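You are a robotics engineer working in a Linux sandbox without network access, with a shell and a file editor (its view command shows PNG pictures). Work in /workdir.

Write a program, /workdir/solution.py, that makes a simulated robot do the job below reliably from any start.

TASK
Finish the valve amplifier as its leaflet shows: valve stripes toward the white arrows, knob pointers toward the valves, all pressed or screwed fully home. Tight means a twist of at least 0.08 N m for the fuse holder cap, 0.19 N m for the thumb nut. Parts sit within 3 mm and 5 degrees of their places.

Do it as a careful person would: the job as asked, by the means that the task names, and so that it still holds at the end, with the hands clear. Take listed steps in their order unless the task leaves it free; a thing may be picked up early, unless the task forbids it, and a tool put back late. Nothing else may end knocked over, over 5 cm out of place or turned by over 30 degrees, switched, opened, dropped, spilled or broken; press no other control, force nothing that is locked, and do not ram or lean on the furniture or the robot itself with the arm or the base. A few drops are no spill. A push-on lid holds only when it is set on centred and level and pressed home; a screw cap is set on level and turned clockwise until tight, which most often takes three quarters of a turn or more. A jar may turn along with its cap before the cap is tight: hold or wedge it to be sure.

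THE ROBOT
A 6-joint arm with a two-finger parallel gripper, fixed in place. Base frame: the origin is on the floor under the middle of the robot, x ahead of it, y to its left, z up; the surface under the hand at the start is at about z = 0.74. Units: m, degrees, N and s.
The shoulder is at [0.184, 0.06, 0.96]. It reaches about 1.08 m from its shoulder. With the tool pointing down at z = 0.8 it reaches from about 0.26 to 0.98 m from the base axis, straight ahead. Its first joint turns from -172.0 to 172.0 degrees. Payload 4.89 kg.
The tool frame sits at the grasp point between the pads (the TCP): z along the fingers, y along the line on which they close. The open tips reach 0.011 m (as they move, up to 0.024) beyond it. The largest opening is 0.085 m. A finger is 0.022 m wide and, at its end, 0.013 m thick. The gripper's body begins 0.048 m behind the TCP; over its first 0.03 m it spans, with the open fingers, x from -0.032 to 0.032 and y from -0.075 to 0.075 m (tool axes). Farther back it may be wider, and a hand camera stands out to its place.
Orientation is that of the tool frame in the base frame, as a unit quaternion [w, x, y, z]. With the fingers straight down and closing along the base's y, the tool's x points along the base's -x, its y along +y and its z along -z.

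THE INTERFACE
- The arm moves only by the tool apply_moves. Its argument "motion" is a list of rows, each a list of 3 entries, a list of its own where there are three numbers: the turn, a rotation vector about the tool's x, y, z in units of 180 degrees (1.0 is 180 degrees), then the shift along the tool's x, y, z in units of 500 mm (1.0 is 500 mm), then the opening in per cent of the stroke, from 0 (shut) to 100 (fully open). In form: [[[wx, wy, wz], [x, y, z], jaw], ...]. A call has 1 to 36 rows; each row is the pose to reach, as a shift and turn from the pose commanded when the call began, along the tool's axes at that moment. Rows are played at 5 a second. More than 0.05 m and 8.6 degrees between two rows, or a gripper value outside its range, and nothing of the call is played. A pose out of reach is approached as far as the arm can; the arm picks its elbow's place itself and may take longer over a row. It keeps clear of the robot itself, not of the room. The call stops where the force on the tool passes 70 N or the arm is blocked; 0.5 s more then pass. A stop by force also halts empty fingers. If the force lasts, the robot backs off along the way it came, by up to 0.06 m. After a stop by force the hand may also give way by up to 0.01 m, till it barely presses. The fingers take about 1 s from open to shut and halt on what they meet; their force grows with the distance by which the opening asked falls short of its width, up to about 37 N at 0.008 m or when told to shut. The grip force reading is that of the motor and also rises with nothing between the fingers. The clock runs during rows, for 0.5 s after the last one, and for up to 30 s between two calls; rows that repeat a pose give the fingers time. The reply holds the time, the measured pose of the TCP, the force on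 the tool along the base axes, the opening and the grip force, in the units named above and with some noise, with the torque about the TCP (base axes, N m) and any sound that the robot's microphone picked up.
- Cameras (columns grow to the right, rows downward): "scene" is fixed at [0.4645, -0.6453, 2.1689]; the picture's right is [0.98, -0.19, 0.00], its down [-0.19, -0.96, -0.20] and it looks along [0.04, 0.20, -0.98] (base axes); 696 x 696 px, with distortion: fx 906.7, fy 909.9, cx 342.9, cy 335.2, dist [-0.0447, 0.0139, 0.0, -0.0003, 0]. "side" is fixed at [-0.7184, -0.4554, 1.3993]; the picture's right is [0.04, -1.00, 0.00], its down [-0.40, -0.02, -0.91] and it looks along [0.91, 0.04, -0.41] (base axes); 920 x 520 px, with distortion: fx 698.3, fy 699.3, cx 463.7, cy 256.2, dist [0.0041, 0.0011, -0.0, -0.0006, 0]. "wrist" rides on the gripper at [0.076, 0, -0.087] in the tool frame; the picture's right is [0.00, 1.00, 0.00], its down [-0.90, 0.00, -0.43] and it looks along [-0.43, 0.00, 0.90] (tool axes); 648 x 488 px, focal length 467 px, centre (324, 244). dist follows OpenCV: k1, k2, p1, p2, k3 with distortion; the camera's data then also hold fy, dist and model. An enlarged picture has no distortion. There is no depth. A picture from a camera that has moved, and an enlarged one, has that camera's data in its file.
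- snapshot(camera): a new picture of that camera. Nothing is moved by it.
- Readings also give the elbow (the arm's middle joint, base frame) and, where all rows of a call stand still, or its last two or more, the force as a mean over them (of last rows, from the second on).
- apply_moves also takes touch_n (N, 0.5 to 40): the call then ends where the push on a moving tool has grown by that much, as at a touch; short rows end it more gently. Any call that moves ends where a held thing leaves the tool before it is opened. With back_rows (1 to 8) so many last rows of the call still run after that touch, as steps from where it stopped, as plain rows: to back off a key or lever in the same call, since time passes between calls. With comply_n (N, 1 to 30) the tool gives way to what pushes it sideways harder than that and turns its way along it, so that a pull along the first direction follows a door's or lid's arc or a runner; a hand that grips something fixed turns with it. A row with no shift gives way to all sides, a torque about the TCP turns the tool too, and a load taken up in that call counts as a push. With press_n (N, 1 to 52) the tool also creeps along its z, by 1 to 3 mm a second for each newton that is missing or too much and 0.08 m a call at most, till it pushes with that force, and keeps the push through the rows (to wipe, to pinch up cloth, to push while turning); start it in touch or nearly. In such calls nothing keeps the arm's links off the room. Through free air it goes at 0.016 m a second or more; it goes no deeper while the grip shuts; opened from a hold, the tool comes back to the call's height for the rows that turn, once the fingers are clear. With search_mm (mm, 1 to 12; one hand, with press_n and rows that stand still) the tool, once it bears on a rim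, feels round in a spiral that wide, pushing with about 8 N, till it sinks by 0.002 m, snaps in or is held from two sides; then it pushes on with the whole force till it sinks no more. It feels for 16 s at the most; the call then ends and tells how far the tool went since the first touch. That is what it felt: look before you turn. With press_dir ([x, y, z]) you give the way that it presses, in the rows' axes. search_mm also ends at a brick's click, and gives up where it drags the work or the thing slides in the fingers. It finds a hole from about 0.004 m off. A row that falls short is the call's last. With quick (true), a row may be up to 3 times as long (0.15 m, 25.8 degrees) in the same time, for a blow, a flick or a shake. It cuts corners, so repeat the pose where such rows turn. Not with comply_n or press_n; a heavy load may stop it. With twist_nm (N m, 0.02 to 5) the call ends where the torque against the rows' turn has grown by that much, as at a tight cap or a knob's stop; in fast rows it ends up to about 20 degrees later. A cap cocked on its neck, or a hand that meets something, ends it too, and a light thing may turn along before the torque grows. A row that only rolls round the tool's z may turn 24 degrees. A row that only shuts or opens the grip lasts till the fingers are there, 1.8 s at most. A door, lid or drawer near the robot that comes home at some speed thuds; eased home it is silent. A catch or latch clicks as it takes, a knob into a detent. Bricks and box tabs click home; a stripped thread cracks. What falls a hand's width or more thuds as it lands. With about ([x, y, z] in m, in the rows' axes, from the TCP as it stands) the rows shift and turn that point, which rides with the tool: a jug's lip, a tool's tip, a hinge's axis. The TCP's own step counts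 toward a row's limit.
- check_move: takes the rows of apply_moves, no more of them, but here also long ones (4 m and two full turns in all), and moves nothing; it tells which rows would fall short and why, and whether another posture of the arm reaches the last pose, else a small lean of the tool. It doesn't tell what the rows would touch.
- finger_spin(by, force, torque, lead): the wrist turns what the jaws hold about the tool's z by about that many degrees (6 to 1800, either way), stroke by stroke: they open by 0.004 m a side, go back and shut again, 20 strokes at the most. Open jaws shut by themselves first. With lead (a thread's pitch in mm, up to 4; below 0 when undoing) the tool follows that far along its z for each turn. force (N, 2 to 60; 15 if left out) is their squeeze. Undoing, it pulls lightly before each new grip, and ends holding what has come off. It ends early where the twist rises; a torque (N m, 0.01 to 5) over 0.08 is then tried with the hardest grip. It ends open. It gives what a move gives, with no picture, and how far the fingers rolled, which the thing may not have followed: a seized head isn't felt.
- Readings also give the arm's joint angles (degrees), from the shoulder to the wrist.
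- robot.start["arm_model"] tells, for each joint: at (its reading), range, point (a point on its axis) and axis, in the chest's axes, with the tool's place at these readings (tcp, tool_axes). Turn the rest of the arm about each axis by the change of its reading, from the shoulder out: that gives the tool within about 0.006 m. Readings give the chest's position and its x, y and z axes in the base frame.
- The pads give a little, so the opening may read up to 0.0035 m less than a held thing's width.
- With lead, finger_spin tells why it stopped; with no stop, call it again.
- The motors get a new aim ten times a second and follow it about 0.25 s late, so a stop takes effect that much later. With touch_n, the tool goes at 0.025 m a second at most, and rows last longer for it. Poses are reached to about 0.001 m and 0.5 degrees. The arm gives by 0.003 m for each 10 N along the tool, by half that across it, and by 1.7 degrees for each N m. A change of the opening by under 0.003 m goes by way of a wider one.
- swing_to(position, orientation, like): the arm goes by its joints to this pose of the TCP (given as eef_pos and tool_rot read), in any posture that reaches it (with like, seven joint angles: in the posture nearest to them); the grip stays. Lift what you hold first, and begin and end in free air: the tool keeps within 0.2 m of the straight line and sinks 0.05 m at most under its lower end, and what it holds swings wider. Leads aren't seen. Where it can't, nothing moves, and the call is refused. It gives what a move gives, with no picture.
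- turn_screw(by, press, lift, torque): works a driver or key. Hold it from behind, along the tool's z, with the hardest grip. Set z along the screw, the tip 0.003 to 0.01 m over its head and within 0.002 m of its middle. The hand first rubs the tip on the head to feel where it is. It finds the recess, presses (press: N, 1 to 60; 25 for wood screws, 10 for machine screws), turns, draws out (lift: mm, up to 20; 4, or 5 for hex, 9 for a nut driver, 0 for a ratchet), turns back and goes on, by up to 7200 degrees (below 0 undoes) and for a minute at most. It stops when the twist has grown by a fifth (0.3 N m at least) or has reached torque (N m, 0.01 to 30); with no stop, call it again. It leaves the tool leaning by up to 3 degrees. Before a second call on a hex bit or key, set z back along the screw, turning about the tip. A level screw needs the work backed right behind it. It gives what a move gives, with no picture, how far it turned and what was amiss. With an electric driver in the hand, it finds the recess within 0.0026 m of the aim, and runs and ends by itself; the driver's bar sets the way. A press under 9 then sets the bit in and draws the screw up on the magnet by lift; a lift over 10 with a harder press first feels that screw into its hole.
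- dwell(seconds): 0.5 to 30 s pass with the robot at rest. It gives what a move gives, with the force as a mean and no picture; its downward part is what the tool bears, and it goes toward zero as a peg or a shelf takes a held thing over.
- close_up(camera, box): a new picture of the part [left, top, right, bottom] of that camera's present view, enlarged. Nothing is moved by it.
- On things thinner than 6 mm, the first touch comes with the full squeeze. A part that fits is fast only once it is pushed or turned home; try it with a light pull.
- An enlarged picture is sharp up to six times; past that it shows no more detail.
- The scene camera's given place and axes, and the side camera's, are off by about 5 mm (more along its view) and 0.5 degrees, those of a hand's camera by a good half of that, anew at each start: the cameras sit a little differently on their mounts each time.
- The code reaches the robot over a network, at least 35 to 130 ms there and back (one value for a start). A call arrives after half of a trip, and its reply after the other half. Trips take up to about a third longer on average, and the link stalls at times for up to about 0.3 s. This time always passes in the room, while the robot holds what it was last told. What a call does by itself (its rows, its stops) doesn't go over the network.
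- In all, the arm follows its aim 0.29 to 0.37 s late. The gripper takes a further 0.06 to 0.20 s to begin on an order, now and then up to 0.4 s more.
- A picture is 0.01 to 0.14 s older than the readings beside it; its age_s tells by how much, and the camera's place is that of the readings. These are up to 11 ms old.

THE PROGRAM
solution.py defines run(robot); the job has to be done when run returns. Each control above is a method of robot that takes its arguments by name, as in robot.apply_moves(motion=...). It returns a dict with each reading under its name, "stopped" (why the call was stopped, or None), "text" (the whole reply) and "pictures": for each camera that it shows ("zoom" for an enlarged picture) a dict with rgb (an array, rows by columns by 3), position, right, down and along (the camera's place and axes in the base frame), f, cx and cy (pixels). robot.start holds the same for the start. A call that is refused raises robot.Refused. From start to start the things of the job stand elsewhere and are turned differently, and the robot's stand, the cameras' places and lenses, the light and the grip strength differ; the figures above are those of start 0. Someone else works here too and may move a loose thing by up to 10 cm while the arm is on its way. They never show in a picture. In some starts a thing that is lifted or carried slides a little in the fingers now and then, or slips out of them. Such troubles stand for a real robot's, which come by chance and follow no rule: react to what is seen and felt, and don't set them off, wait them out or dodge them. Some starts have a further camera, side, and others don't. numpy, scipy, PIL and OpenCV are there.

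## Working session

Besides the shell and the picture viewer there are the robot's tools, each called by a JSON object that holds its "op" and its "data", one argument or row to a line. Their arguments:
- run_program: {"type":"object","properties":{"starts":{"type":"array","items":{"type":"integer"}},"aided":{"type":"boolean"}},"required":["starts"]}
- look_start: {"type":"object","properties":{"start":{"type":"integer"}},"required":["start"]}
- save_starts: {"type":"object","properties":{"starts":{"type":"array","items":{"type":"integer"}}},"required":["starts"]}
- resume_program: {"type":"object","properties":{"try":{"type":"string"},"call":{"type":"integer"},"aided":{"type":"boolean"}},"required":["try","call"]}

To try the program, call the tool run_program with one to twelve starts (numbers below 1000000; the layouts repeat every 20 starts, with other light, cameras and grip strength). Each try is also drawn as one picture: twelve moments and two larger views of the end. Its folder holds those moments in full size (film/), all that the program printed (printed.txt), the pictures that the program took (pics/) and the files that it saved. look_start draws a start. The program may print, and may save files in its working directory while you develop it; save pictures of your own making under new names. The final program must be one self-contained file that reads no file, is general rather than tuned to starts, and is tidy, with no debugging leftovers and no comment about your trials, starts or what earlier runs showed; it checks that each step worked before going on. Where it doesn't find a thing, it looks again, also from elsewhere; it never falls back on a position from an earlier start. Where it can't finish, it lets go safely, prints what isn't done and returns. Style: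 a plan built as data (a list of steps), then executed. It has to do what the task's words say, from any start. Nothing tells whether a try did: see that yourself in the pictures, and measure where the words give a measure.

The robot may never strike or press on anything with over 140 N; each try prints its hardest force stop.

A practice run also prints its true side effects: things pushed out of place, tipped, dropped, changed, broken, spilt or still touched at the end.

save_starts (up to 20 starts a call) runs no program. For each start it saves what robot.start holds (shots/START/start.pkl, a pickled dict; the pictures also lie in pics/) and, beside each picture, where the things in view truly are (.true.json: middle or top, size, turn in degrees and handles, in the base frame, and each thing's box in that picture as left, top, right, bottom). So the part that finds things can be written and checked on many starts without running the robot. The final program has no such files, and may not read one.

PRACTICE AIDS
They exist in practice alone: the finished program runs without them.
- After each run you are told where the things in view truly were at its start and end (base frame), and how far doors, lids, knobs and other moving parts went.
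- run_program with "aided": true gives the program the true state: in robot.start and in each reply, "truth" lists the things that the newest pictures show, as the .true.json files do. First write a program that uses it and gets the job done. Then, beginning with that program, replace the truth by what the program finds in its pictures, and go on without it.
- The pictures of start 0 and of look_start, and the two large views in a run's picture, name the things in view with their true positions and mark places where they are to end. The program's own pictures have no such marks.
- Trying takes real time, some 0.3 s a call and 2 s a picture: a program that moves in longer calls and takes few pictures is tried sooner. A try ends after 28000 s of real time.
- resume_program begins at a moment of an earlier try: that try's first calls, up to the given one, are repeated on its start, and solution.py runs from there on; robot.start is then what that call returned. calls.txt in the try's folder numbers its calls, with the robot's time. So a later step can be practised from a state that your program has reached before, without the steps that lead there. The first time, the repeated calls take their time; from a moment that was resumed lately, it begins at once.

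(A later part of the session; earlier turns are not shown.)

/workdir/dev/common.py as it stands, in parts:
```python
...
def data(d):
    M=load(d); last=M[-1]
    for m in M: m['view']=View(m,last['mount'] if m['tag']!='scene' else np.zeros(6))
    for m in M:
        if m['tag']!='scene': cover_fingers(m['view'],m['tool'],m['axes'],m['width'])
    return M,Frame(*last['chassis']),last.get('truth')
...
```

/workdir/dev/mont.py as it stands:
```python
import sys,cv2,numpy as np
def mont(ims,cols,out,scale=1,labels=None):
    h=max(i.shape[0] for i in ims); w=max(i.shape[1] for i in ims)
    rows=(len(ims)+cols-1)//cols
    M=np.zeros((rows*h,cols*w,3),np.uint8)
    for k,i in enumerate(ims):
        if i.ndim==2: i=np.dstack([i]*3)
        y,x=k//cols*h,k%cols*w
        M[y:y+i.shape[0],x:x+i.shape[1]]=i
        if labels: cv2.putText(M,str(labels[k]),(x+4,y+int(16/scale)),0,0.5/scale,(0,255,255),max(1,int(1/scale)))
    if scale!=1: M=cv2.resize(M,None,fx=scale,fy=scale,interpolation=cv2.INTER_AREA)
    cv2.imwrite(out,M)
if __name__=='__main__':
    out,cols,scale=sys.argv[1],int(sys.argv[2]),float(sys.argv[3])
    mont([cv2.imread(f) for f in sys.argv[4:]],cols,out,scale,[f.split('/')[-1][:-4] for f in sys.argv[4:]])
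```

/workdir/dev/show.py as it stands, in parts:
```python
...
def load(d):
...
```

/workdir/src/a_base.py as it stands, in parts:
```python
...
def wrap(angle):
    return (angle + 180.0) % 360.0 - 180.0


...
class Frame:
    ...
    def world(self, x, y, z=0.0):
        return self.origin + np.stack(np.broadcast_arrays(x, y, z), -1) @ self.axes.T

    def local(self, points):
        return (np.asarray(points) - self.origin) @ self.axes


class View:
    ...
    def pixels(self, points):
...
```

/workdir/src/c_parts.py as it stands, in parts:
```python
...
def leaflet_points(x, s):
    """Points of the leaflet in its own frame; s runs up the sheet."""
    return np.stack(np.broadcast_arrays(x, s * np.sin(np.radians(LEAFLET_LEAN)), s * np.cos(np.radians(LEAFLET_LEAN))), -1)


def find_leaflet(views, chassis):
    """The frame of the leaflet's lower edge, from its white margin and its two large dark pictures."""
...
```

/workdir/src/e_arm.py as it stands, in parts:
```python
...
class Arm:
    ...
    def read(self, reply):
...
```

```bash
cd /workdir; cat src/f_bench.py
```

```text
# ---------------------------------------------------------------- the bench

SAFE_LEVEL = 245.0
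STOCK = {RED_KNOB: 2, BLACK_KNOB: 2, JEWEL: 1, CAP: 1, NUT: 2, CAN: 2}
# Views as (x, y on the chassis, heading from its back, lean, distance).
CHASSIS_VIEWS = ((0, 0, 0, 0, 320), (-90, 0, 0, 0, 320), (-30, -90, 80, 0, 320), (30, 70, 80, 10, 320),
                 (0, 0, 30, 25, 320), (90, 0, 0, -12, 370), (-20, 70, -90, 0, 320), (20, -90, -90, 15, 320))
LOOSE_VIEWS = ((270, 40, -90, 5, 520), (290, -40, 0, 0, 450), (290, 150, 0, 0, 450))
RACK_VIEWS = ((-300, 50, 80, 10, 470), (-320, 20, 0, 5, 520), (-300, 50, -80, 10, 520))


class Part:
    """A part: the middle of its base, and the direction of its stripe or pointer if it has one."""

    def __init__(self, kind, base, mark=None):
        self.kind, self.base, self.mark = kind, base, mark


class Bench:
    """What is known of the things on the table, and the looks that keep it up to date."""

    def __init__(self, arm):
        self.arm = arm
        self.chassis = self.rack = self.guard = self.leaflet = None
        self.loose, self.racked, self.fitted, self.vacated = [], [], [], []
        self.stock = dict(STOCK)
        self.level = SAFE_LEVEL
        self.recent = []

    @property
    def back(self):
        return self.chassis.yaw + 90.0

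    @property
    def table(self):
        return TABLE_GUESS if self.chassis is None else self.chassis.origin[2]

    def go(self, place, heading, lean=0.0, ease=True):
        self.arm.travel(place, heading, lean, self.table + self.level, ease)

    def see(self, target, heading, lean, distance):
        """A picture of the target, taken from a safe height."""
        place = viewpoint(target, heading, lean, distance)
        place[2] = max(place[2], self.table + self.level)
        place = self.arm.within_reach(place, pointing_down(heading, lean))
        heading += np.clip(self.arm.wrist_turn(place, heading), -180, 180) - np.clip(self.arm.wrist_turn(place, heading), -WRIST_LIMIT, WRIST_LIMIT)
        self.go(place, heading, lean, ease=False)
        return self.arm.look()

    def see_from(self, x, y, turn, lean, distance, z=0.0):
        return self.see(self.chassis.world(x, y, z), self.back + turn, lean, distance)

    def columns(self, around, radius=12.0):
        """Everything that the hand could meet, except what stands right at a place."""
        columns = [chassis_columns(self.chassis), leaflet_columns(self.leaflet)]
        columns += [part_columns(part.kind, part.base) for part in self.loose + self.racked]
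        columns += [part_columns(part.kind, self.chassis.world(*part.base)) for part in self.fitted]
        if self.rack is not None:
            columns.append(block(self.rack, *RACK_SPAN, -30, 30, RACK_TOP))
        if self.guard is not None:
            columns.append(block(self.guard, -168, 168, -27, 27, GUARD_TOP))
        columns = np.vstack(columns)
        return columns[(np.hypot(*(columns[:, :2] - around[:2]).T) > radius) | (columns[:, 2] == 0)]

    def hide_furniture(self, view):
        cover(view, self.chassis.world(*box_corners((-182, -91, 0), (182, 103, DECK)).T))
        cover(view, self.chassis.world(*box_corners((-152, 47, DECK), (157, 103, 112)).T))
        for x, y in POSTS:
            cover(view, self.chassis.world(*box_corners((x - 6, y - 6, DECK), (x + 6, y + 6, POST_TOP)).T))
        for part in self.fitted:
            radius = part.kind.radius
            cover(view, self.chassis.world(*(part.base + box_corners((-radius, -radius, 0), (radius, radius, part.kind.height))).T))
        cover(view, self.leaflet.world(*leaflet_points(np.array([-210, 210, 210, -210]), np.array([0, 0, 297, 297])).T))
        return view

    def find_chassis(self):
        """Finds the bare chassis and, from its pin holes, the hand camera's true mount."""
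        arm = self.arm
        pictures = [arm.robot.start['pictures'][name] for name in ('scene', 'wrist')]
        for swing in (-35, 70, -35, None):
            for _, guess in sorted((spot_chassis(View(picture)) for picture in pictures), key=lambda found: -found[0]):
                _, chassis = spot_chassis(self.see(guess.world(0, 0, DECK), guess.yaw + 90, 10, 420))
                if self.calibrate(chassis):
                    return
            if swing is not None:
                self.go(arm.pivot + rot_z(swing) @ (arm.aim - arm.pivot), arm.heading + swing, ease=False)
                pictures = [arm.robot.snapshot(camera=name)['pictures'][name] for name in ('scene', 'wrist')]
        raise Trouble('the chassis was not found')

    def calibrate(self, chassis):
        views = []
        for x, y, turn, lean, distance in CHASSIS_VIEWS:
            views.append(self.see(chassis.world(x, y, SOCKET_TOP), chassis.yaw + 90 + turn, lean, distance))
            if len(views) == 1 and len(pin_holes(views[0], chassis, 16)[0]) < 24:
                return False
        for reach in (16, 2):
            chassis, mount, error = adjust(views, [pin_holes(view, chassis, reach) for view in views], chassis)
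        if error > 0.4:
            return False
        self.chassis, self.arm.mount, self.recent = chassis, mount, [views[0], views[6]]
        self.arm.learn_bias()
        return True

    def check_chassis(self, view):
        """Makes sure that the chassis is where it was, or finds it anew. True if it had stayed."""
        points, onward = (self.chassis.world(*edges.T) for edges in PANEL_EDGES)
        score, shift = edge_fit(view, points, onward, self.chassis.axes.T, 3.0)
        NOTE('panel', score, shift @ self.chassis.axes)
        return True

    def survey_surroundings(self):
        views = [self.see_from(*place) for place in LOOSE_VIEWS]
        left = self.see_from(*RACK_VIEWS[0])
        _, self.leaflet = find_leaflet(self.recent + [views[-1], left], self.chassis)
        self.find_rack(left)
        self.find_loose(views)

    def find_loose(self, views=None):
        views = [self.hide_furniture(view) for view in views or [self.see_from(*place) for place in LOOSE_VIEWS]]
        area = Frame(self.chassis.world(290, 40), self.chassis.yaw)
        self.loose = []
        for kind, count in self.stock.items():
            found = candidates(views, kind, area, 220, 300)[:count] if count else []
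            NOTE(kind.name, [(round(score, 2), self.chassis.local(base)[:2]) for score, base in found])
            self.loose += [Part(kind, base) for score, base in found if score > 0.5]

    def find_rack(self, view):
        score, self.rack = find_rack(view, Frame(self.chassis.world(-270, 40), self.back))
        guard_score, self.guard = find_guard(view, Frame(self.chassis.world(-360, 40), self.back), 200, range(-40, 41, 4))
        NOTE('rack', score, guard_score)
        views = [self.see(self.rack.world(-20, 0, 30), self.rack.yaw + turn, -8, 350) for turn in (40, -40)]
        self.racked = [Part(FUSE, self.rack.world(RACK_FUSE, 0, 4.0))]
        for seat in RACK_SEATS:
            base = self.rack.world(seat, 0, RACK_TOP)
            kind = valve_kind(views, base)
            if kind is not None:
                marks = [stripe(view, kind, pinpoint(view, kind, base, 2.5)[1]) for view in views]
                NOTE(kind.name, np.array([(10 * strength, wrap(angle - self.rack.yaw - 180)) for strength, angle in marks]).ravel())
                self.racked.append(Part(kind, base, max(marks)[1]))
```

```bash
cd /workdir; cat src/g_job.py; cat dev/dbg.py dev/x_all.py
```

```text
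# ---------------------------------------------------------------- handling the parts

class Grip:
    """How a kind of part is held and sent home.

    tips, width: the finger tips' height over the part's base, and the part's width there.
    seat: the base's height over the table when the part is home; lead: how much higher it meets its fitting.
    push: the force in newtons that sends it home; below: how far it reaches down from its base.
    mark: the direction that its stripe or pointer has to take, from the chassis' back.
    """

    def __init__(self, tips, width, seat, lead, push, below=0.0, mark=None):
        self.tips, self.width, self.seat, self.lead, self.push = tips, width, seat, lead, push
        self.below, self.mark = below, mark
        self.height = tips + tip_length(width)
        self.opening = min(width + 12.0, STROKE)


KNOB_GRIP = Grip(9, 24, 65.5, 10.5, 12, mark=0)
GRIPS = {SHORT_VALVE: Grip(28, 28, 76.5, 13, 19, below=13, mark=180),
         TALL_VALVE: Grip(50, 32, 76.5, 13, 19, below=13, mark=180),
         RECTIFIER: Grip(44, 42, 76.5, 13, 19, below=13, mark=180),
         CAN: Grip(58, 38, 62, 79, 10), RED_KNOB: KNOB_GRIP, BLACK_KNOB: KNOB_GRIP,
         JEWEL: Grip(6, 20, 62, 12, 19), FUSE: Grip(21, 6, 65, 16, 3),
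         CAP: Grip(19, 22, 75, 22, 4), NUT: Grip(7, 25.5, 196, 8, 4), GUARD: Grip(2.5, 54, 175, 17, 4)}
KNOBS = (RED_KNOB, BLACK_KNOB)
VALVES = (SHORT_VALVE, TALL_VALVE, RECTIFIER)
LEAST_ROOM, AMPLE_ROOM = 2.0, 9.0
HOVER = 35.0
CAP_TWIST, NUT_TWIST = 0.13, 0.3


class Fitter:
    """Takes parts from the bench and fits them. `held` is the part in the hand, in the hand's upright axes."""

    def __init__(self, robot):
        self.arm = Arm(robot)
        self.bench = Bench(self.arm)
        self.held = None

    def survey(self):
        self.bench.find_chassis()
        self.bench.survey_surroundings()

    def room(self, kind, base, headings):
        """The room that the hand has at each heading, with a part of this kind at that place."""
        grip = GRIPS[kind]
        tcp, columns = base + UP * grip.height, self.bench.columns(base)
        return np.array([clearance(columns, tcp, heading, grip.width, grip.opening) if self.arm.allows(tcp, heading) else -99.0
                         for heading in headings])

    def seat(self, kind, spot):
        return self.bench.chassis.world(*spot, GRIPS[kind].seat)

    def sight(self, kind, base, headings):
        """Whether the hand camera sees a part at that place from just above it, at each heading."""
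        columns = self.bench.columns(base)
        return np.array([in_sight(columns, base + UP * (kind.height + HOVER), heading, base + UP * kind.height / 2) for heading in headings])

    def best_heading(self, kind, base):
        headings = self.bench.back + np.arange(-180.0, 180.0, 5.0)
        room = self.room(kind, base, headings)
        best = np.argmax(np.minimum(room, AMPLE_ROOM) + 3 * self.sight(kind, base, headings) - 0.01 * abs(headings - self.bench.back))
        return room[best], headings[best]

    def way_to_take(self, part, spot):
        """The heading at which to take a part so that it can also be fitted, and the room that this leaves."""
        grip = GRIPS[part.kind]
        if grip.mark is None:
            return self.best_heading(part.kind, part.base)
        turns = np.arange(-165.0, 180.0, 30.0) if part.kind in KNOBS else np.arange(-70.0, 71.0, 5.0)
        headings = part.mark - grip.mark + turns
        room = np.minimum(self.room(part.kind, part.base, headings), self.room(part.kind, self.seat(part.kind, spot), self.bench.back + turns))
        ease = 3 * self.sight(part.kind, part.base, headings) - 0.01 * abs(turns) if part.kind in KNOBS else -0.08 * abs(turns)
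        best = np.argmax(np.minimum(room, AMPLE_ROOM) + ease)
        return room[best], headings[best]

    def read_mark(self, view, kind, base, axes=np.eye(3)):
        return (pointer(view, base, axes) if kind in KNOBS else stripe(view, kind, base, axes))

    def inspect(self, part, reach):
        """Looks closely at a part that stands under the hand."""
        kind = part.kind
        focus = 10.0 if kind in VALVES else kind.height if kind in (CAN, FUSE) else kind.height / 2
        view = self.arm.look_at(part.base + UP * focus, max(kind.radius, 10) + 12 + reach)
        score, base = pinpoint(view, kind, part.base, reach)
        NOTE('inspect', kind.name, score, base - part.base, part=Part(kind, base))
        if score < 0.33:
            raise Trouble('the %s is not where it was seen' % kind.name)
        part.base = base
        if GRIPS[kind].mark is not None:
            strength, mark = self.read_mark(view, kind, base)
            NOTE('mark', strength, mark, part.mark)
            if strength > 0.2:
                part.mark = mark

    def take(self, kind, spot):
        arm, bench, grip = self.arm, self.bench, GRIPS[kind]
        store = bench.loose if kind in STOCK else bench.racked
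        parts = [part for part in store if part.kind is kind]
        if not parts:
            raise Trouble('no %s was found' % kind.name)
        part = max(parts, key=lambda p: self.best_heading(kind, p.base)[0]) if kind in STOCK else parts[0]
        if kind in STOCK:
            bench.go(at_height(part.base, bench.table + bench.level), self.best_heading(kind, part.base)[1], ease=False)
            self.inspect(part, 6.0)
        elif kind in VALVES:
            arm.jaw = grip.opening
            headings = part.mark + 180 + np.array([35.0, -35.0])
            bench.go(at_height(part.base, bench.table + 165), max(headings, key=lambda h: abs(wrap(h - bench.rack.yaw))), ease=False)
            self.inspect(part, 3.0)
        room, heading = self.way_to_take(part, spot)
        NOTE('way', room, wrap(heading - bench.back))
        if room < LEAST_ROOM and kind in KNOBS:
            self.grasp(part, self.knob_heading(part))
            part = self.put_down()
            self.inspect(part, 4.0)
            room, heading = self.way_to_take(part, spot)
            NOTE('way', room, wrap(heading - bench.back))
        if room < 0:
            raise Trouble('there is no room to take the %s' % kind.name)
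        self.grasp(part, heading)

    def knob_heading(self, part):
        headings = part.mark + np.arange(15.0, 360.0, 30.0)
        return headings[np.argmax(self.room(part.kind, part.base, headings))]

    def grasp(self, part, heading):
        arm, bench, kind, grip = self.arm, self.bench, part.kind, GRIPS[part.kind]
        arm.jaw = grip.opening
        bench.go(part.base + UP * (kind.height + HOVER), heading)
        self.inspect(part, 3.0)
        tcp = part.base + UP * grip.height
        arm.settle(at_height(tcp, arm.aim[2]), heading)
        if arm.feel(tcp, 6.0) > 3.0:
            raise Trouble('the fingers met something beside the %s' % kind.name)
        arm.settle(tcp, heading)
        arm.set_jaw(0.0, rows=2)
        if not -5.0 < arm.width - grip.width < 3.0:
            raise Trouble('the fingers missed the %s' % kind.name)
        (bench.loose if kind in STOCK else bench.racked).remove(part)
        if kind in STOCK:
            bench.stock[kind] -= 1
            bench.vacated.append(part.base)
        self.held = Part(kind, (part.base - arm.place) @ arm.upright, None if part.mark is None else part.mark - bearing(arm.upright[:, 0]))
        bench.level = max(SAFE_LEVEL, POST_TOP + 15 + grip.height + grip.below)
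        self.measure_hold()
        arm.move(arm.aim + UP * (grip.below + 20), step=6.0, ease=False)

    def measure_hold(self):
        """Finds from a picture how the part sits in the fingers."""
        arm, held, kind = self.arm, self.held, self.held.kind
        axes = arm.upright
        base = arm.place + axes @ held.base
        focus = 10.0 if kind in VALVES else kind.height if kind in (CAN, FUSE) else kind.height / 2
        view = arm.look_at(base + UP * focus, max(kind.radius, 10) + 14)
        score, shift = edge_fit(view, *contour(view, kind, base, axes), axes.T[[0, 1]], 4.0)
        NOTE('hold', kind.name, score, held.base, shift @ axes, part=Part(kind, base + shift))
        held.base = held.base + shift @ axes
        if held.mark is not None:
            strength, mark = self.read_mark(view, kind, base + shift, axes)
            NOTE('mark', strength, wrap(mark), wrap(held.mark))
            if strength > 0.2:
                held.mark = mark

    def tcp_for(self, base, heading):
        return base - rot_z(heading) @ self.held.base

    def let_go(self):
        grip = GRIPS[self.held.kind]
        self.arm.set_jaw(grip.opening, rows=2)
        self.held, self.bench.level = None, SAFE_LEVEL

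    def put_down(self):
        """Stands the held part on the roomiest spot among the places where parts have stood."""
        arm, bench, kind = self.arm, self.bench, self.held.kind
        known = np.array([part.base for part in bench.loose] + bench.vacated)
        spots = ((known[:, None] + known) / 2).reshape(-1, 3)
        columns = bench.columns(np.zeros(3))
        gaps = np.linalg.norm(spots[:, None, :2] - columns[:, :2], axis=2) - columns[:, 2] - 0.7 * (columns[:, 3] - bench.table).clip(0, 100)
        base = spots[np.argmax(gaps.min(1))]
        heading = self.best_heading(kind, base)[1]
        tcp = self.tcp_for(base, heading)
        bench.go(tcp + UP * 25, heading)
        arm.feel(tcp, 3.0, step=2.0, beyond=4.0)
        part = Part(kind, base, None if self.held.mark is None else self.held.mark + heading)
        self.let_go()
        arm.move(tcp + UP * 50, step=15.0)
        bench.loose.append(part)
        bench.stock[kind] += 1
        return part

    def fit_heading(self, spot):
        kind, grip = self.held.kind, GRIPS[self.held.kind]
        if grip.mark is None:
            return self.best_heading(kind, self.seat(kind, spot))[1]
        return self.bench.back + grip.mark - self.held.mark

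    def bring(self, spot, heading=None):
        """Carries the held part to just over its fitting. Gives the tool's place and heading with the part home."""
        arm, bench, kind, grip = self.arm, self.bench, self.held.kind, GRIPS[self.held.kind]
        fixed = heading
        heading = self.fit_heading(spot) if fixed is None else fixed
        home = self.tcp_for(self.seat(kind, spot), heading)
        bench.go(at_height(home, bench.table + bench.level), heading, ease=False)
        bench.check_chassis(arm.look())
        bench.go(home + UP * (grip.lead + 12), heading)
        self.measure_hold()
        heading = self.fit_heading(spot) if fixed is None else fixed
        home = self.tcp_for(self.seat(kind, spot), heading)
        NOTE('room', self.room(kind, self.seat(kind, spot), [heading]), wrap(heading - bench.back))
        arm.move(home + UP * (grip.lead + 3), heading, step=3.0)
        arm.settle(home + UP * (grip.lead + 3), heading)
        return home, heading

    def push_on(self, kind, spot):
        arm, bench, grip = self.arm, self.bench, GRIPS[kind]
        self.take(kind, spot)
        home, heading = self.bring(spot)
        arm.heard = ''
        arm.feel(home, grip.push, 2.0 if kind is CAN else 1.0, beyond=0.33 * grip.push + 5)
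        NOTE('pushed', kind.name, arm.place - home, arm.heard)
        arm.move(at_height(home, arm.place[2]), heading, ease=False)
        self.let_go()
        bench.fitted.append(Part(kind, np.array([*spot, grip.seat])))
        arm.move(arm.aim + UP * (kind.height - grip.tips + 15), step=10.0)
        self.inspect(Part(kind, self.seat(kind, spot)), 3.0)

    def free_stroke(self, kind, base):
        """The widest range of headings, as first and last of a clockwise stroke, that the hand can sweep at a place."""
        headings = self.bench.back + np.arange(180.0, -181.0, -2.5)
        runs, count = ndimage.label(self.room(kind, base, headings) > 3.0)
        if not count:
            raise Trouble('there is no room to turn the %s' % kind.name)
        widest = headings[runs == 1 + np.argmax(np.bincount(runs)[1:])]
        return widest[0], widest[-1]

    def set_on(self, kind, spot, heading):
        """Sets a part level on the start of its thread. Gives the tool's place."""
        self.take(kind, spot)
        home, _ = self.bring(spot, heading)
        left = self.arm.feel(home, GRIPS[kind].push, 1.0, beyond=5.0)
        NOTE('set on', kind.name, left)
        return at_height(home, self.arm.place[2])

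    def screw_cap(self, spot):
        arm, grip = self.arm, GRIPS[CAP]
        first, last = self.free_stroke(CAP, self.seat(CAP, spot) - UP * 4)
        NOTE('stroke', wrap(first - self.bench.back), wrap(last - self.bench.back))
        place = self.set_on(CAP, spot, first)
        turned = 0.0
        while turned < 2500:
            start = arm.heading
            headings = np.linspace(start, start - wrap(start - last), int(np.ceil(wrap(start - last) / 4)) + 1)[1:]
            free = arm.play([(arm.aim, pointing_down(h)) for h in headings], twist_nm=CAP_TWIST)
            turned += wrap(start - arm.heading)
            if not free and PROBE(self, CAP, turned, last):
                break
            self.held = None
            arm.set_jaw(grip.width + 8)
            arm.move(place - UP * turned / 360, first, ease=False)
            arm.settle(arm.aim, first)
            arm.set_jaw(0.0)
        arm.set_jaw(grip.opening, 2)
        self.bench.level = SAFE_LEVEL
        self.bench.fitted.append(Part(CAP, np.array([*spot, grip.seat])))
        arm.move(arm.aim + UP * 30, step=10.0)
        self.inspect(Part(CAP, self.seat(CAP, spot) - UP * 3), 3.0)

    def screw_nut(self, spot):
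        arm = self.arm
        place = self.set_on(NUT, spot, self.best_heading(NUT, self.seat(NUT, spot))[1])
        stops = 0
        for turn in range(12):
            stops = stops + 1 if arm.spin(720 if not stops else 45, NUT_TWIST) else 0
            if stops == 2:
                break
        arm.set_jaw(0.0)
        PROBE(self, NUT, turn, arm.heading - 30)
        self.let_go()
        arm.move(arm.aim + UP * 30, step=10.0)
        self.inspect(Part(NUT, self.bench.chassis.world(*spot, 189)), 3.0)

    def measure_guard(self):
        hand = Frame(self.arm.place, bearing(self.arm.upright[:, 0]))
        score, guard = fit_frame(self.arm.look(), Frame(hand.world(*self.held.base), hand.yaw + self.held.mark), *GUARD_EDGES, reach=4.0)
        self.held = Part(GUARD, hand.local(guard.origin), wrap(guard.yaw - hand.yaw))
        NOTE('hold guard', score, self.held.base, self.held.mark)

    def set_guard(self):
        arm, bench, grip = self.arm, self.bench, GRIPS[GUARD]
        across = min((bench.guard.yaw + 90, bench.guard.yaw - 90), key=lambda h: abs(arm.wrist_turn(bench.guard.origin, h)))
        score, guard = find_guard(bench.see(bench.guard.world(0, 0, GUARD_TOP), across, 5, 400), bench.guard, 120, range(-40, 41, 4))
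        guard = Frame(guard.origin, min((guard.yaw, guard.yaw + 180), key=lambda h: abs(arm.wrist_turn(guard.origin, h))))
        bench.guard = None
        NOTE('guard', score, self.room(GUARD, guard.origin, [guard.yaw]))
        bench.guard = guard
        arm.jaw = grip.opening
        bench.go(guard.world(0, 0, grip.height + 40), guard.yaw)
        score, guard = fit_frame(arm.look(), guard, *GUARD_EDGES)
        NOTE('guard', score)
        if score < 0.5:
            raise Trouble('the guard is not where it was seen')
        tcp = guard.world(0, 0, grip.height)
        arm.settle(at_height(tcp, arm.aim[2]), guard.yaw)
        if arm.feel(tcp, 6.0) > 3.0:
            raise Trouble('the fingers met something beside the guard')
        arm.settle(tcp, guard.yaw)
        arm.set_jaw(0.0, 2)
        self.held = Part(GUARD, (guard.origin - arm.place) @ arm.upright, 0.0)
        bench.guard, bench.level = None, 300.0
        arm.move(arm.aim + UP * 30, step=5.0, ease=False)
        seat = self.seat(GUARD, (0, 0))
        yaw = min((bench.chassis.yaw, bench.chassis.yaw + 180), key=lambda h: abs(arm.wrist_turn(seat, h)))
        bench.go(self.tcp_for(seat, yaw) + UP * 30, yaw)
        self.measure_guard()
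        heading = yaw - self.held.mark
        home = self.tcp_for(seat, heading)
        arm.move(home + UP * (grip.lead + 3), heading, step=3.0)
        arm.settle(home + UP * (grip.lead + 3), heading)
        NOTE('guard down', arm.feel(home, grip.push, 1.0, beyond=4.0))
        self.let_go()
        arm.move(arm.aim + UP * 30, step=10.0)


import pickle, time, inspect as _inspect, traceback
np.set_printoptions(precision=1, suppress=True, linewidth=200)
_log = open('log.txt', 'w')
_meta = open('meta.pks', 'wb')
_G = {'n': 0, 'truth': None, 'bench': None}
def LOG(*a): print(*a, file=_log, flush=True)
def _fmt(v): return '%.2f' % v if isinstance(v, (float, np.floating)) else v
def _who(depth=2): return '<'.join(f.function for f in _inspect.stack(0)[depth:depth + 4] if f.function not in ('run', '<module>', '<listcomp>', '<lambda>', 'play', '_read', '_look'))
def NOTE(*a, part=None):
    extra = []
    if part is not None and _G['truth']:
        near = [t for t in _G['truth'] if 'chassis' not in t['name'] and np.hypot(*(np.array(t['centre'][:2]) * 1000 - part.base[:2])) < 15 and t['name'].split()[-1] == part.kind.name.split()[-1]]
        for t in near[:1]:
            extra = ['| truth', np.array(t['centre'][:2]) * 1000 - _G['arm'].bias[:2] - part.base[:2], 'top %.1f' % (1000 * t['foot_top_z'][1] - part.base[2] - part.kind.height), 'yaw', t['yaw'], 'tilt', t['tilt']]
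    LOG('  *', *[_fmt(v) for v in a], *extra)
_SKIP = ('clock','eef_pos','tool_rot','contact_force','wrist_torque','gripper_width','grip_force','joint angles','elbow','chest position','chest axes','mean force',"joints allow a turn about the tool's z of",'truth')
def SAY(a, tag):
    r = a.reply; extra = [l[:130] for l in r['text'].split('\n') if l.split(':')[0] not in _SKIP]
    b = _G['bench']; ch = b.chassis if b is not None else None
    p = ch.local(a.place) if ch is not None else a.place
    LOG(tag, 't', r['clock'], p, 'h %.1f' % wrap(bearing(a.axes[:, 1]) - 90 - (ch.yaw + 90 if ch is not None else 0)), 'F', a.force, 'Tz', r['wrist_torque'][2], 'w %.1f' % a.width, r['grip_force'], extra or '')
_read0, _look0, _bench0 = Arm.read, Arm.look, Bench.__init__
def _read(self, reply):
    new = reply is not getattr(self, 'reply', None)
    _read0(self, reply); _G['arm'] = self
    if new: SAY(self, _who())
class _Spy:
    def __init__(self, robot): self._r = robot
    def __getattr__(self, name):
        f = getattr(self._r, name)
        if name not in ('snapshot', 'close_up'): return f
        def g(**kw):
            r = f(**kw); _G['truth'] = r.get('truth'); return r
        return g
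def _look(self, box=None):
    if not isinstance(self.robot, _Spy): self.robot = _Spy(self.robot)
    view = _look0(self, box); tag = _who()
    p = {k: v for k, v in view.picture.items() if k != 'rgb'}
    b = _G['bench']; ch = b.chassis
    pickle.dump(dict(p, png=cv2.imencode('.png', view.rgb)[1], tag=tag, tool=self.place.copy(), axes=self.axes.copy(), mount=self.mount.copy(), bias=self.bias.copy(), width=self.width, clock=self.reply['clock'], truth=_G['truth'], chassis=None if ch is None else (ch.origin, ch.yaw)), _meta); _meta.flush()
    LOG('  # picture', _G['n'], tag); _G['n'] += 1
    return view
def _bench(self, arm): _bench0(self, arm); _G['bench'] = self
Arm.read, Arm.look, Bench.__init__ = _read, _look, _bench


def PROBE(f, kind, turned, last):
    arm = f.arm; h0 = bearing(arm.axes[:, 1]) - 90; out = []
    for k in range(1, 13):
        arm.play([(arm.aim, pointing_down(h0 - k))] * 3)
        out.append((wrap(h0 - (bearing(arm.axes[:, 1]) - 90)), 100 * arm.reply['wrist_torque'][2]))
        if k == 5 and abs(out[-1][1]) < 7: break
    arm.look_at(arm.place, 40)
    NOTE('probe', kind.name, turned, np.array(out).T.tolist() and np.array(out)[:, 0], np.array(out)[:, 1], arm.heard[-30:], [(t['centre'][2], t['yaw']) for t in _G['truth'] or [] if 'cap' in t['name']])
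    return len(out) > 5


def run(robot):
    f = Fitter(robot); arm, bench = f.arm, f.bench
    steps = [(f.push_on, SHORT_VALVE, SOCKETS[0]), (f.push_on, SHORT_VALVE, SOCKETS[1]), (f.push_on, TALL_VALVE, SOCKETS[2]), (f.push_on, TALL_VALVE, SOCKETS[3]), (f.push_on, RECTIFIER, SOCKETS[4]),
             (f.push_on, CAN, SOCKETS[0]), (f.push_on, CAN, SOCKETS[1]), (f.push_on, RED_KNOB, SHAFTS[0]), (f.push_on, BLACK_KNOB, SHAFTS[1]), (f.push_on, BLACK_KNOB, SHAFTS[2]), (f.push_on, RED_KNOB, SHAFTS[3]),
             (f.push_on, JEWEL, LAMP), (f.push_on, FUSE, HOLDER), (f.screw_cap, HOLDER), (f.set_guard,), (f.screw_nut, POSTS[0]), (f.screw_nut, POSTS[1])]
    try:
        f.survey()
        for action, *args in steps:
            name = action.__name__ + ' ' + getattr(args[0] if args else 0, 'name', '')
            for attempt in range(3):
                LOG('==', name); n = len(bench.fitted)
                try:
                    action(*args); break
                except Slipped as t:
                    print('slip', name, arm.reply['clock']); LOG('!! SLIP', name); kind = f.held.kind
                    f.held = None; arm.set_jaw(60); where = at_height(arm.place, bench.table)
                    arm.move(arm.aim + UP * 30)
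                    for turn in (0, 90, -90): bench.see(where, bench.back + turn, 5, 480)
                    LOG('!! truth', [(t['name'], bench.chassis.local(np.array(t['centre']) * 1000), t['tilt']) for t in _G['truth'] or [] if t['tilt'] > 5])
                    bench.find_loose(); break
                except Trouble as t:
                    print(name, t); LOG('!! TROUBLE', t)
                    if len(bench.fitted) > n: break
                    if f.held is not None: raise
                    arm.set_jaw(arm.width + 5 if arm.width > 10 else 30); arm.move(arm.aim + UP * 30, step=10); bench.find_loose()
        f.bench.see_from(0, 0, 0, -15, 330, 150)
    except Exception as e:
        LOG(traceback.format_exc()); print('failed', repr(e))
```

```bash
cd /workdir; ls runs; ls runs/015* | head -30; cat dev/sec.sh dev/show.py dev/common.py dev/rims.py dev/slides.py
```

```text
002_start3
003_start3
004_start3
005_start3
006_start3
007_start3
008_start3
009_start3
010_start3
011_start0
011_start1
011_start2
011_start4
012_start12
012_start13
012_start16
012_start18
012_start2
012_start5
012_start7
012_start9
013_start12
013_start3
013_start5
013_start7
014_start3
014_start9
015_start0
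015_start1
015_start10
015_start2
015_start4
015_start6
015_start8
015_start9
runs/015_start0:
calls.txt
film
film.png
log.txt
meta.pks
pics
printed.txt
solution.py

runs/015_start1:
calls.txt
film
film.png
log.txt
meta.pks
pics
printed.txt
solution.py

runs/015_start10:
calls.txt
film
film.png
log.txt
meta.pks
pics
printed.txt
solution.py

#!/bin/bash
# sec.sh RUN 'start pattern' 'end pattern'
sed -n "/$2/,/$3/p" /workdir/runs/$1/log.txt | grep -v "^settle" | sed 's/np.float64//g; s/array//g; s/<_run_code//; s/<_run_module_as_main//; s/the force on the tool changed by as much.*/touch/; s/; the commanded pose is now the measured one//' | cut -c1-${4:-175}
import sys,pickle,glob,os,cv2,numpy as np
sys.path.insert(0,os.path.dirname(__file__))
from mont import mont
def load(d):
    if not os.path.isdir(d): d=sorted(glob.glob('/workdir/runs/'+d+'*'))[-1]
    M=[]
    with open(d+'/meta.pks','rb') as f:
        while True:
            try: m=pickle.load(f)
            except Exception: break
            m['rgb']=cv2.imdecode(m.pop('png'),1); M.append(m)
    return M
if __name__=='__main__':
    M=load(sys.argv[1]); pats=sys.argv[4:]
    I=[i for i,m in enumerate(M) if not pats or str(i) in pats or any(p in m['tag'] for p in pats if not p.isdigit())]
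    mont([M[i]['rgb'][...,::-1] for i in I],int(sys.argv[2]),'/tmp/a.png',float(sys.argv[3]),['%d %s'%(i,M[i]['tag']) for i in I])
import os,sys,glob,pickle,json,time; sys.path.insert(0,'/workdir/dev')
from show import load
from mont import mont
for _f in sorted(glob.glob('/workdir/src/[a-e]*.py')): exec(compile(open(_f).read(),_f,'exec'))
np.set_printoptions(precision=1,suppress=True,linewidth=200)
def data(d):
    M=load(d); last=M[-1]
    for m in M: m['view']=View(m,last['mount'] if m['tag']!='scene' else np.zeros(6))
    for m in M:
        if m['tag']!='scene': cover_fingers(m['view'],m['tool'],m['axes'],m['width'])
    return M,Frame(*last['chassis']),last.get('truth')
SET=['012_start%d'%s for s in (2,5,7,9,12,13,16,18)]
exec(open('/workdir/dev/common.py').read())
KINDS={'short preamp valve':SHORT_VALVE,'tall power valve':TALL_VALVE,'bulbous rectifier valve':RECTIFIER,'valve shield can':CAN,'pointer knob':RED_KNOB,'lamp jewel':JEWEL,'fuse':FUSE,'fuse holder cap':CAP,'thumb nut':NUT}
def samples(runs, tags=('inspect','measure_hold')):
    out=[]
    for r in runs:
        for i,m in enumerate(load(r)):
            if not any(t in m['tag'] for t in tags) or not m['truth']: continue
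            v=View(m,m['mount']); cover_fingers(v,m['tool'],m['axes'],m['width'])
            best=None
            for t in m['truth']:
                if t['name'] in KINDS:
                    k=KINDS[t['name']]; base=np.array([*(np.array(t['centre'][:2])*1000-m['bias'][:2]), t['foot_top_z'][1]*1000-k.height])
                    d=apart(base,m['tool'])-0.01*t['foot_top_z'][1]*1000
                    if apart(base,m['tool'])<10 and (best is None or d<best[0]): best=(d,k,base,t)
            if best: out.append(dict(run=r,i=i,view=v,kind=best[1],base=best[2],truth=best[3],tag=m['tag'],m=m))
    return out
def ringmap(s, R, Z, arc=80, blur=0.15):
    v,base=s['view'],s['base']
    image=np.log(v.smoothed(base,blur)+10); facing=bearing(v.place-base); ang=np.radians(facing+np.linspace(-arc,arc,41))
    r,z=np.meshgrid(R,Z)
    def pts(a): return base+np.stack(np.broadcast_arrays(r[...,None]*np.cos(a),r[...,None]*np.sin(a),z[...,None]),-1).reshape(-1,41,3)
    p=pts(ang); px=v.pixels(p); al=v.pixels(pts(ang+0.01))-px; n=al[...,::-1]*[1,-1]/np.linalg.norm(al,axis=-1,keepdims=True)
    g=0.25/v.grain(base)
    a,b=(cv2.remap(image,*np.moveaxis((px+sd*g*n).astype(np.float32),-1,0),cv2.INTER_LINEAR) for sd in (-1,1))
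    c=np.sqrt(((a-b)**2).mean(-1)); w=v.shows(p)
    return (((c/(c+0.2))*w).sum(1)/(w.sum(1)+3)).reshape(r.shape)
exec(open('/workdir/dev/rims.py').read())
for run in sys.argv[1:]:
    S=samples([os.path.basename(run)],('measure_hold',)); prev=None; n=0; out=[]
    for s in S:
        m=s['m']; ax=m['axes']*[-1,1,-1]; rel=(s['base']-m['tool'])@ax; y=s['truth']['yaw']-bearing(ax[:,0])
        if 'grasp' in s['tag']: prev=(rel,y,s['kind'],m['clock'])
        elif prev is not None and prev[2] is s['kind']:
            n+=1; d=rel-prev[0]
            if abs(d).max()>1.3 or s['truth']['tilt']>2 or abs(wrap(y-prev[1]))>3: out.append('%s #%d d=%s yaw %.0f tilt %d t=%.0f'%(s['kind'].name,s['i'],d,wrap(y-prev[1]),s['truth']['tilt'],m['clock']))
            prev=None
    print(os.path.basename(run),n,'; '.join(out))
```

View /workdir/start0/pics/000_scene.png

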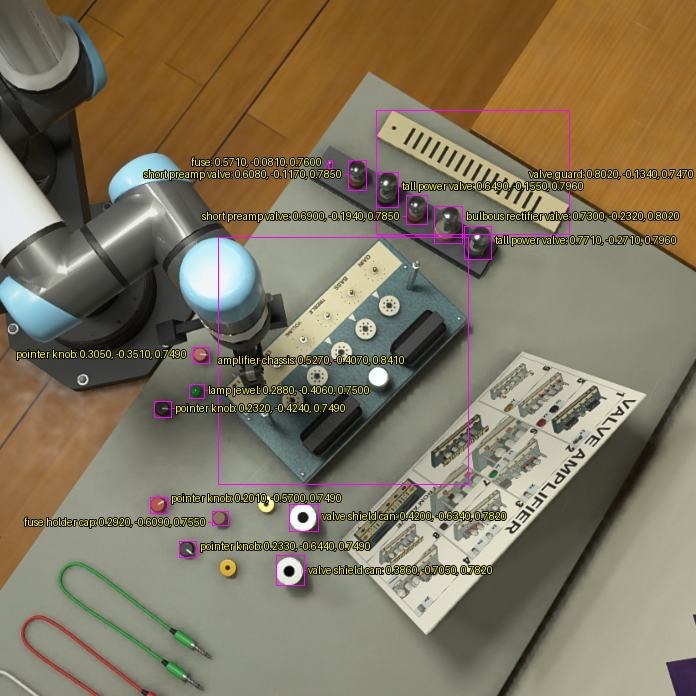

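```bash
cd /workdir; for s in 1 8; do echo "== $s"; cat runs/015_start$s/printed.txt | head -20; grep -n "^  \* \(red knob\|black knob\|lamp jewel\|fuse holder cap\|thumb nut\|shield can\)\|way\|TROUBLE\|^==" runs/015_start$s/log.txt | sed 's/array//g' | cut -c1-150 | head -75; done
```

```text
== 1
push_on shield can there is no room to take the shield can
push_on shield can there is no room to take the shield can
push_on shield can there is no room to take the shield can
screw_nut  there is no room to take the thumb nut
screw_nut  there is no room to take the thumb nut
screw_nut  there is no room to take the thumb nut
38:  * red knob [(0.86, ([ 264., -142.])), (0.85, ([ 204., -164.]))]
39:  * black knob [(0.86, ([257., -63.])), (0.83, ([ 317., -154.]))]
40:  * lamp jewel [(0.93, ([258., -16.]))]
41:  * fuse holder cap [(0.85, ([356., -28.]))]
42:  * thumb nut [(0.88, ([332.,  60.])), (0.88, ([216., 178.]))]
43:  * shield can [(1.08, ([279., 162.])), (0.97, ([269.,  69.]))]
44:== push_on short valve
49:  * way 3.42 -49.77
80:== push_on short valve
85:  * way 6.16 19.72
116:== push_on tall valve
121:  * way 10.83 -74.96
153:== push_on tall valve
158:  * way 9.83 -44.73
190:== push_on rectifier valve
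195:  * way 8.50 -39.74
226:== push_on shield can
230:  * way 7.33 -95.00
260:== push_on shield can
264:  * way -5.97 55.00
265:!! TROUBLE there is no room to take the shield can
274:  * red knob [(0.86, ([ 264., -142.])), (0.86, ([ 204., -164.]))]
275:  * black knob [(0.84, ([257., -63.])), (0.83, ([ 317., -154.]))]
276:  * lamp jewel [(0.92, ([260., -16.]))]
277:  * fuse holder cap [(0.85, ([356., -28.]))]
278:  * thumb nut [(0.9, ([330.,  60.])), (0.88, ([216., 178.]))]
279:  * shield can [(1.09, ([279., 162.]))]
280:== push_on shield can
284:  * way -5.99 55.00
285:!! TROUBLE there is no room to take the shield can
294:  * red knob [(0.86, ([ 266., -142.])), (0.85, ([ 204., -166.]))]
295:  * black knob [(0.85, ([257., -63.])), (0.84, ([ 317., -154.]))]
296:  * lamp jewel [(0.92, ([260., -16.]))]
297:  * fuse holder cap [(0.85, ([356., -28.]))]
298:  * thumb nut [(0.91, ([330.,  60.])), (0.89, ([216., 178.]))]
299:  * shield can [(1.01, ([279., 162.]))]
300:== push_on shield can
304:  * way -5.79 55.00
305:!! TROUBLE there is no room to take the shield can
314:  * red knob [(0.86, ([ 204., -164.])), (0.86, ([ 264., -142.]))]
315:  * black knob [(0.84, ([258., -64.])), (0.83, ([ 317., -154.]))]
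316:  * lamp jewel [(0.92, ([258., -16.]))]
317:  * fuse holder cap [(0.85, ([356., -28.]))]
318:  * thumb nut [(0.9, ([330.,  60.])), (0.88, ([216., 178.]))]
319:  * shield can [(1.03, ([279., 162.]))]
320:== push_on red knob
325:  * way 6.07 7.96
357:== push_on black knob
362:  * way 5.21 29.52
399:== push_on black knob
404:  * way 3.95 -23.68
438:== push_on red knob
443:  * way 3.95 -14.08
476:== push_on lamp jewel
480:  * way 10.25 -40.00
509:== push_on fuse
510:  * way 5.00 0.00
541:== screw_cap 
546:  * way 62.89 0.00
725:== set_guard 
751:== screw_nut 
755:  * way 35.83 0.00
801:== screw_nut 
805:  * way -23.87 80.00
806:!! TROUBLE there is no room to take the thumb nut
815:  * red knob []
816:  * black knob []
817:  * lamp jewel []
818:  * fuse holder cap []
819:  * thumb nut [(0.88, ([216., 178.]))]
820:  * shield can [(1.01, ([279., 161.]))]
821:== screw_nut 
825:  * way -23.96 80.00
826:!! TROUBLE there is no room to take the thumb nut
835:  * red knob []
== 8
push_on shield can there is no room to take the shield can
push_on shield can there is no room to take the shield can
push_on shield can there is no room to take the shield can
screw_nut  there is no room to take the thumb nut
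screw_nut  no thumb nut was found
screw_nut  no thumb nut was found
38:  * red knob [(0.85, ([356., -18.])), (0.67, ([250., -26.]))]
39:  * black knob [(0.88, ([379.,  57.])), (0.85, ([252., 132.]))]
40:  * lamp jewel [(0.9, ([220.,  16.]))]
41:  * fuse holder cap [(0.74, ([356., 150.]))]
42:  * thumb nut [(0.89, ([300., 282.])), (0.81, ([170., 206.]))]
43:  * shield can [(0.71, ([252., 202.])), (0.68, ([329., 204.]))]
44:== push_on short valve
49:  * way 3.42 -40.62
85:== push_on short valve
90:  * way 6.84 29.06
119:== push_on tall valve
124:  * way 10.83 -65.97
159:== push_on tall valve
164:  * way 8.52 -35.60
197:== push_on rectifier valve
202:  * way 8.50 -30.80
233:== push_on shield can
237:  * way 10.00 0.00
268:== push_on shield can
272:  * way -3.88 95.00
273:!! TROUBLE there is no room to take the shield can
282:  * red knob [(0.86, ([356., -18.])), (0.66, ([250., -26.]))]
283:  * black knob [(0.86, ([252., 132.])), (0.8, ([379.,  57.]))]
284:  * lamp jewel [(0.9, ([220.,  16.]))]
285:  * fuse holder cap [(0.7, ([354., 150.]))]
286:  * thumb nut [(0.89, ([300., 282.])), (0.63, ([172., 206.]))]
287:  * shield can [(0.68, ([252., 203.]))]
288:== push_on shield can
292:  * way -3.83 95.00
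293:!! TROUBLE there is no room to take the shield can
302:  * red knob [(0.86, ([356., -18.])), (0.67, ([250., -26.]))]
303:  * black knob [(0.88, ([379.,  57.])), (0.86, ([252., 132.]))]
304:  * lamp jewel [(0.91, ([220.,  16.]))]
305:  * fuse holder cap [(0.73, ([354., 148.]))]
306:  * thumb nut [(0.9, ([300., 282.])), (0.66, ([172., 206.]))]
307:  * shield can [(0.67, ([253., 200.]))]
308:== push_on shield can
312:  * way -3.78 95.00
313:!! TROUBLE there is no room to take the shield can
322:  * red knob [(0.86, ([356., -18.])), (0.65, ([250., -26.]))]
323:  * black knob [(0.89, ([379.,  57.])), (0.86, ([252., 132.]))]
324:  * lamp jewel [(0.91, ([220.,  16.]))]
325:  * fuse holder cap [(0.75, ([356., 150.]))]
326:  * thumb nut [(0.89, ([300., 282.])), (0.67, ([172., 206.]))]
327:  * shield can [(0.75, ([253., 200.]))]
328:== push_on red knob
333:  * way 6.07 50.69
370:== push_on black knob
375:  * way 6.64 -18.75
411:== push_on black knob
416:  * way -19.80 60.79
437:  * way 3.95 -30.25
470:== push_on red knob
475:  * way 3.95 19.06
507:== push_on lamp jewel
511:  * way 6.16 80.00
539:== push_on fuse
540:  * way 5.00 0.00
577:== screw_cap 
582:  * way 23.51 0.00
812:== set_guard 
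841:== screw_nut 
845:  * way 25.11 0.00
896:== screw_nut 
900:  * way -25.97 60.00
901:!! TROUBLE there is no room to take the thumb nut
910:  * red knob []
911:  * black knob []
912:  * lamp jewel []
913:  * fuse holder cap []
914:  * thumb nut []
915:  * shield can [(0.66, ([253., 200.]))]
916:== screw_nut 
917:!! TROUBLE no thumb nut was found
926:  * red knob []
```

```bash
cd /workdir; python3 - <<'E'
exec(open('/workdir/dev/common.py').read())
ims=[];tags=[]
for r in ('015_start1','015_start8'):
    M=load(r)
    idx=[i for i,m in enumerate(M) if 'survey_surr' in m['tag']]
    print(r,idx,[m['tag'] for m in M[:16]])
    for i in idx[:3]: ims.append(M[i]['rgb'][...,::-1]); tags.append('%s %d'%(r,i))
mont(ims,3,'/tmp/a.png',0.9,tags)
E
```

```text
015_start1 [9, 10, 11, 12, 13, 14] ['see<find_chassis<survey', 'see<calibrate<find_chassis<survey', 'see<calibrate<find_chassis<survey', 'see<calibrate<find_chassis<survey', 'see<calibrate<find_chassis<survey', 'see<calibrate<find_chassis<survey', 'see<calibrate<find_chassis<survey', 'see<calibrate<find_chassis<survey', 'see<calibrate<find_chassis<survey', 'see<see_from<survey_surroundings<survey', 'see<see_from<survey_surroundings<survey', 'see<see_from<survey_surroundings<survey', 'see<see_from<survey_surroundings<survey', 'see<find_rack<survey_surroundings<survey', 'see<find_rack<survey_surroundings<survey', 'look_at<inspect<take<push_on']
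015_start8 [9, 10, 11, 12, 13, 14] ['see<find_chassis<survey', 'see<calibrate<find_chassis<survey', 'see<calibrate<find_chassis<survey', 'see<calibrate<find_chassis<survey', 'see<calibrate<find_chassis<survey', 'see<calibrate<find_chassis<survey', 'see<calibrate<find_chassis<survey', 'see<calibrate<find_chassis<survey', 'see<calibrate<find_chassis<survey', 'see<see_from<survey_surroundings<survey', 'see<see_from<survey_surroundings<survey', 'see<see_from<survey_surroundings<survey', 'see<see_from<survey_surroundings<survey', 'see<find_rack<survey_surroundings<survey', 'see<find_rack<survey_surroundings<survey', 'look_at<inspect<take<push_on']
```

View /tmp/a.png

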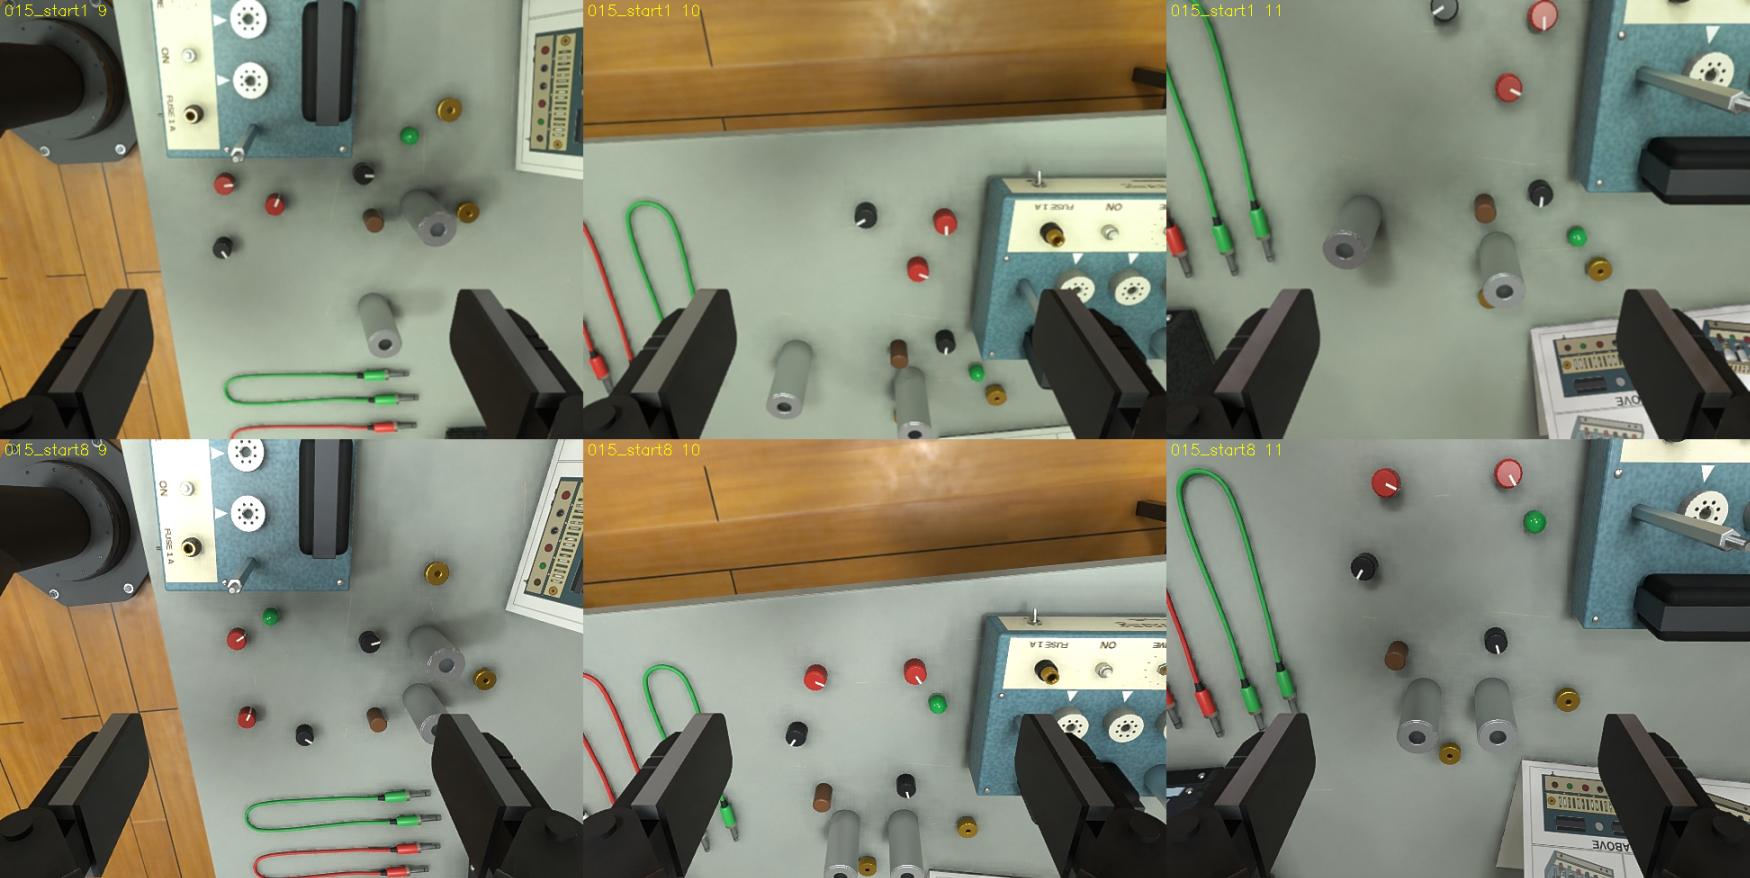

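```bash
cd /workdir; python3 - <<'E'
import re
s=open('dev/show.py').read()
s=s.replace("    if not os.path.isdir(d): d=","    if os.path.isdir('/workdir/runs/'+d): d='/workdir/runs/'+d\n    if not os.path.isdir(d): d=")
open('dev/show.py','w').write(s)
E
cat > dev/t_leaf2.py <<'E'
exec(open('/workdir/dev/common.py').read())
ims=[];tags=[]
for r in sys.argv[1:]:
    M,ch,_=data(r)
    V=[M[1]['view'],M[7]['view'],M[11]['view'],M[12]['view']]
    sc,lf=find_leaflet(V,ch)
    print(r,round(sc,2),ch.local(lf.origin),wrap(lf.yaw-ch.yaw))
    for k in (9,11):
        v=M[k]['view']; im=v.rgb[...,::-1].copy()
        P=lf.world(*leaflet_points(np.array([-210,210,210,-210]),np.array([0,0,100,100])).T)
        cv2.polylines(im,[v.pixels(P).astype(np.int32)],True,(0,0,255),2)
        ims.append(im); tags.append(r)
mont(ims,4,'/tmp/a.png',0.65,tags)
E
python3 dev/t_leaf2.py 015_start1 015_start8 015_start0 015_start2 015_start4 015_start6 015_start9 015_start10; cat shots/1/*scene*.true.json 2>/dev/null | head -5; ls shots/1 shots/1/pics
```

```text
015_start1 1.47 [-14.  135.9   0. ] -32.0
015_start8 1.4 [-18.9 130.5   0. ] -30.0
015_start0 1.64 [ -9.2 202.4   0. ] 1.0
015_start2 1.46 [ -9.7 262.8   0. ] 28.0
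015_start4 1.51 [ 70.8 190.2   0. ] 11.0
015_start6 1.6 [ 99.5 263.8   0. ] -7.0
015_start9 1.92 [-63.  215.4   0. ] -9.0
015_start10 1.63 [ -3.  274.6   0. ] 9.0
shots/1:
pics
start.pkl

shots/1/pics:
000_scene.json
000_scene.png
000_scene.true.json
000_side.json
000_side.png
000_side.true.json
000_wrist.json
000_wrist.png
000_wrist.true.json
```

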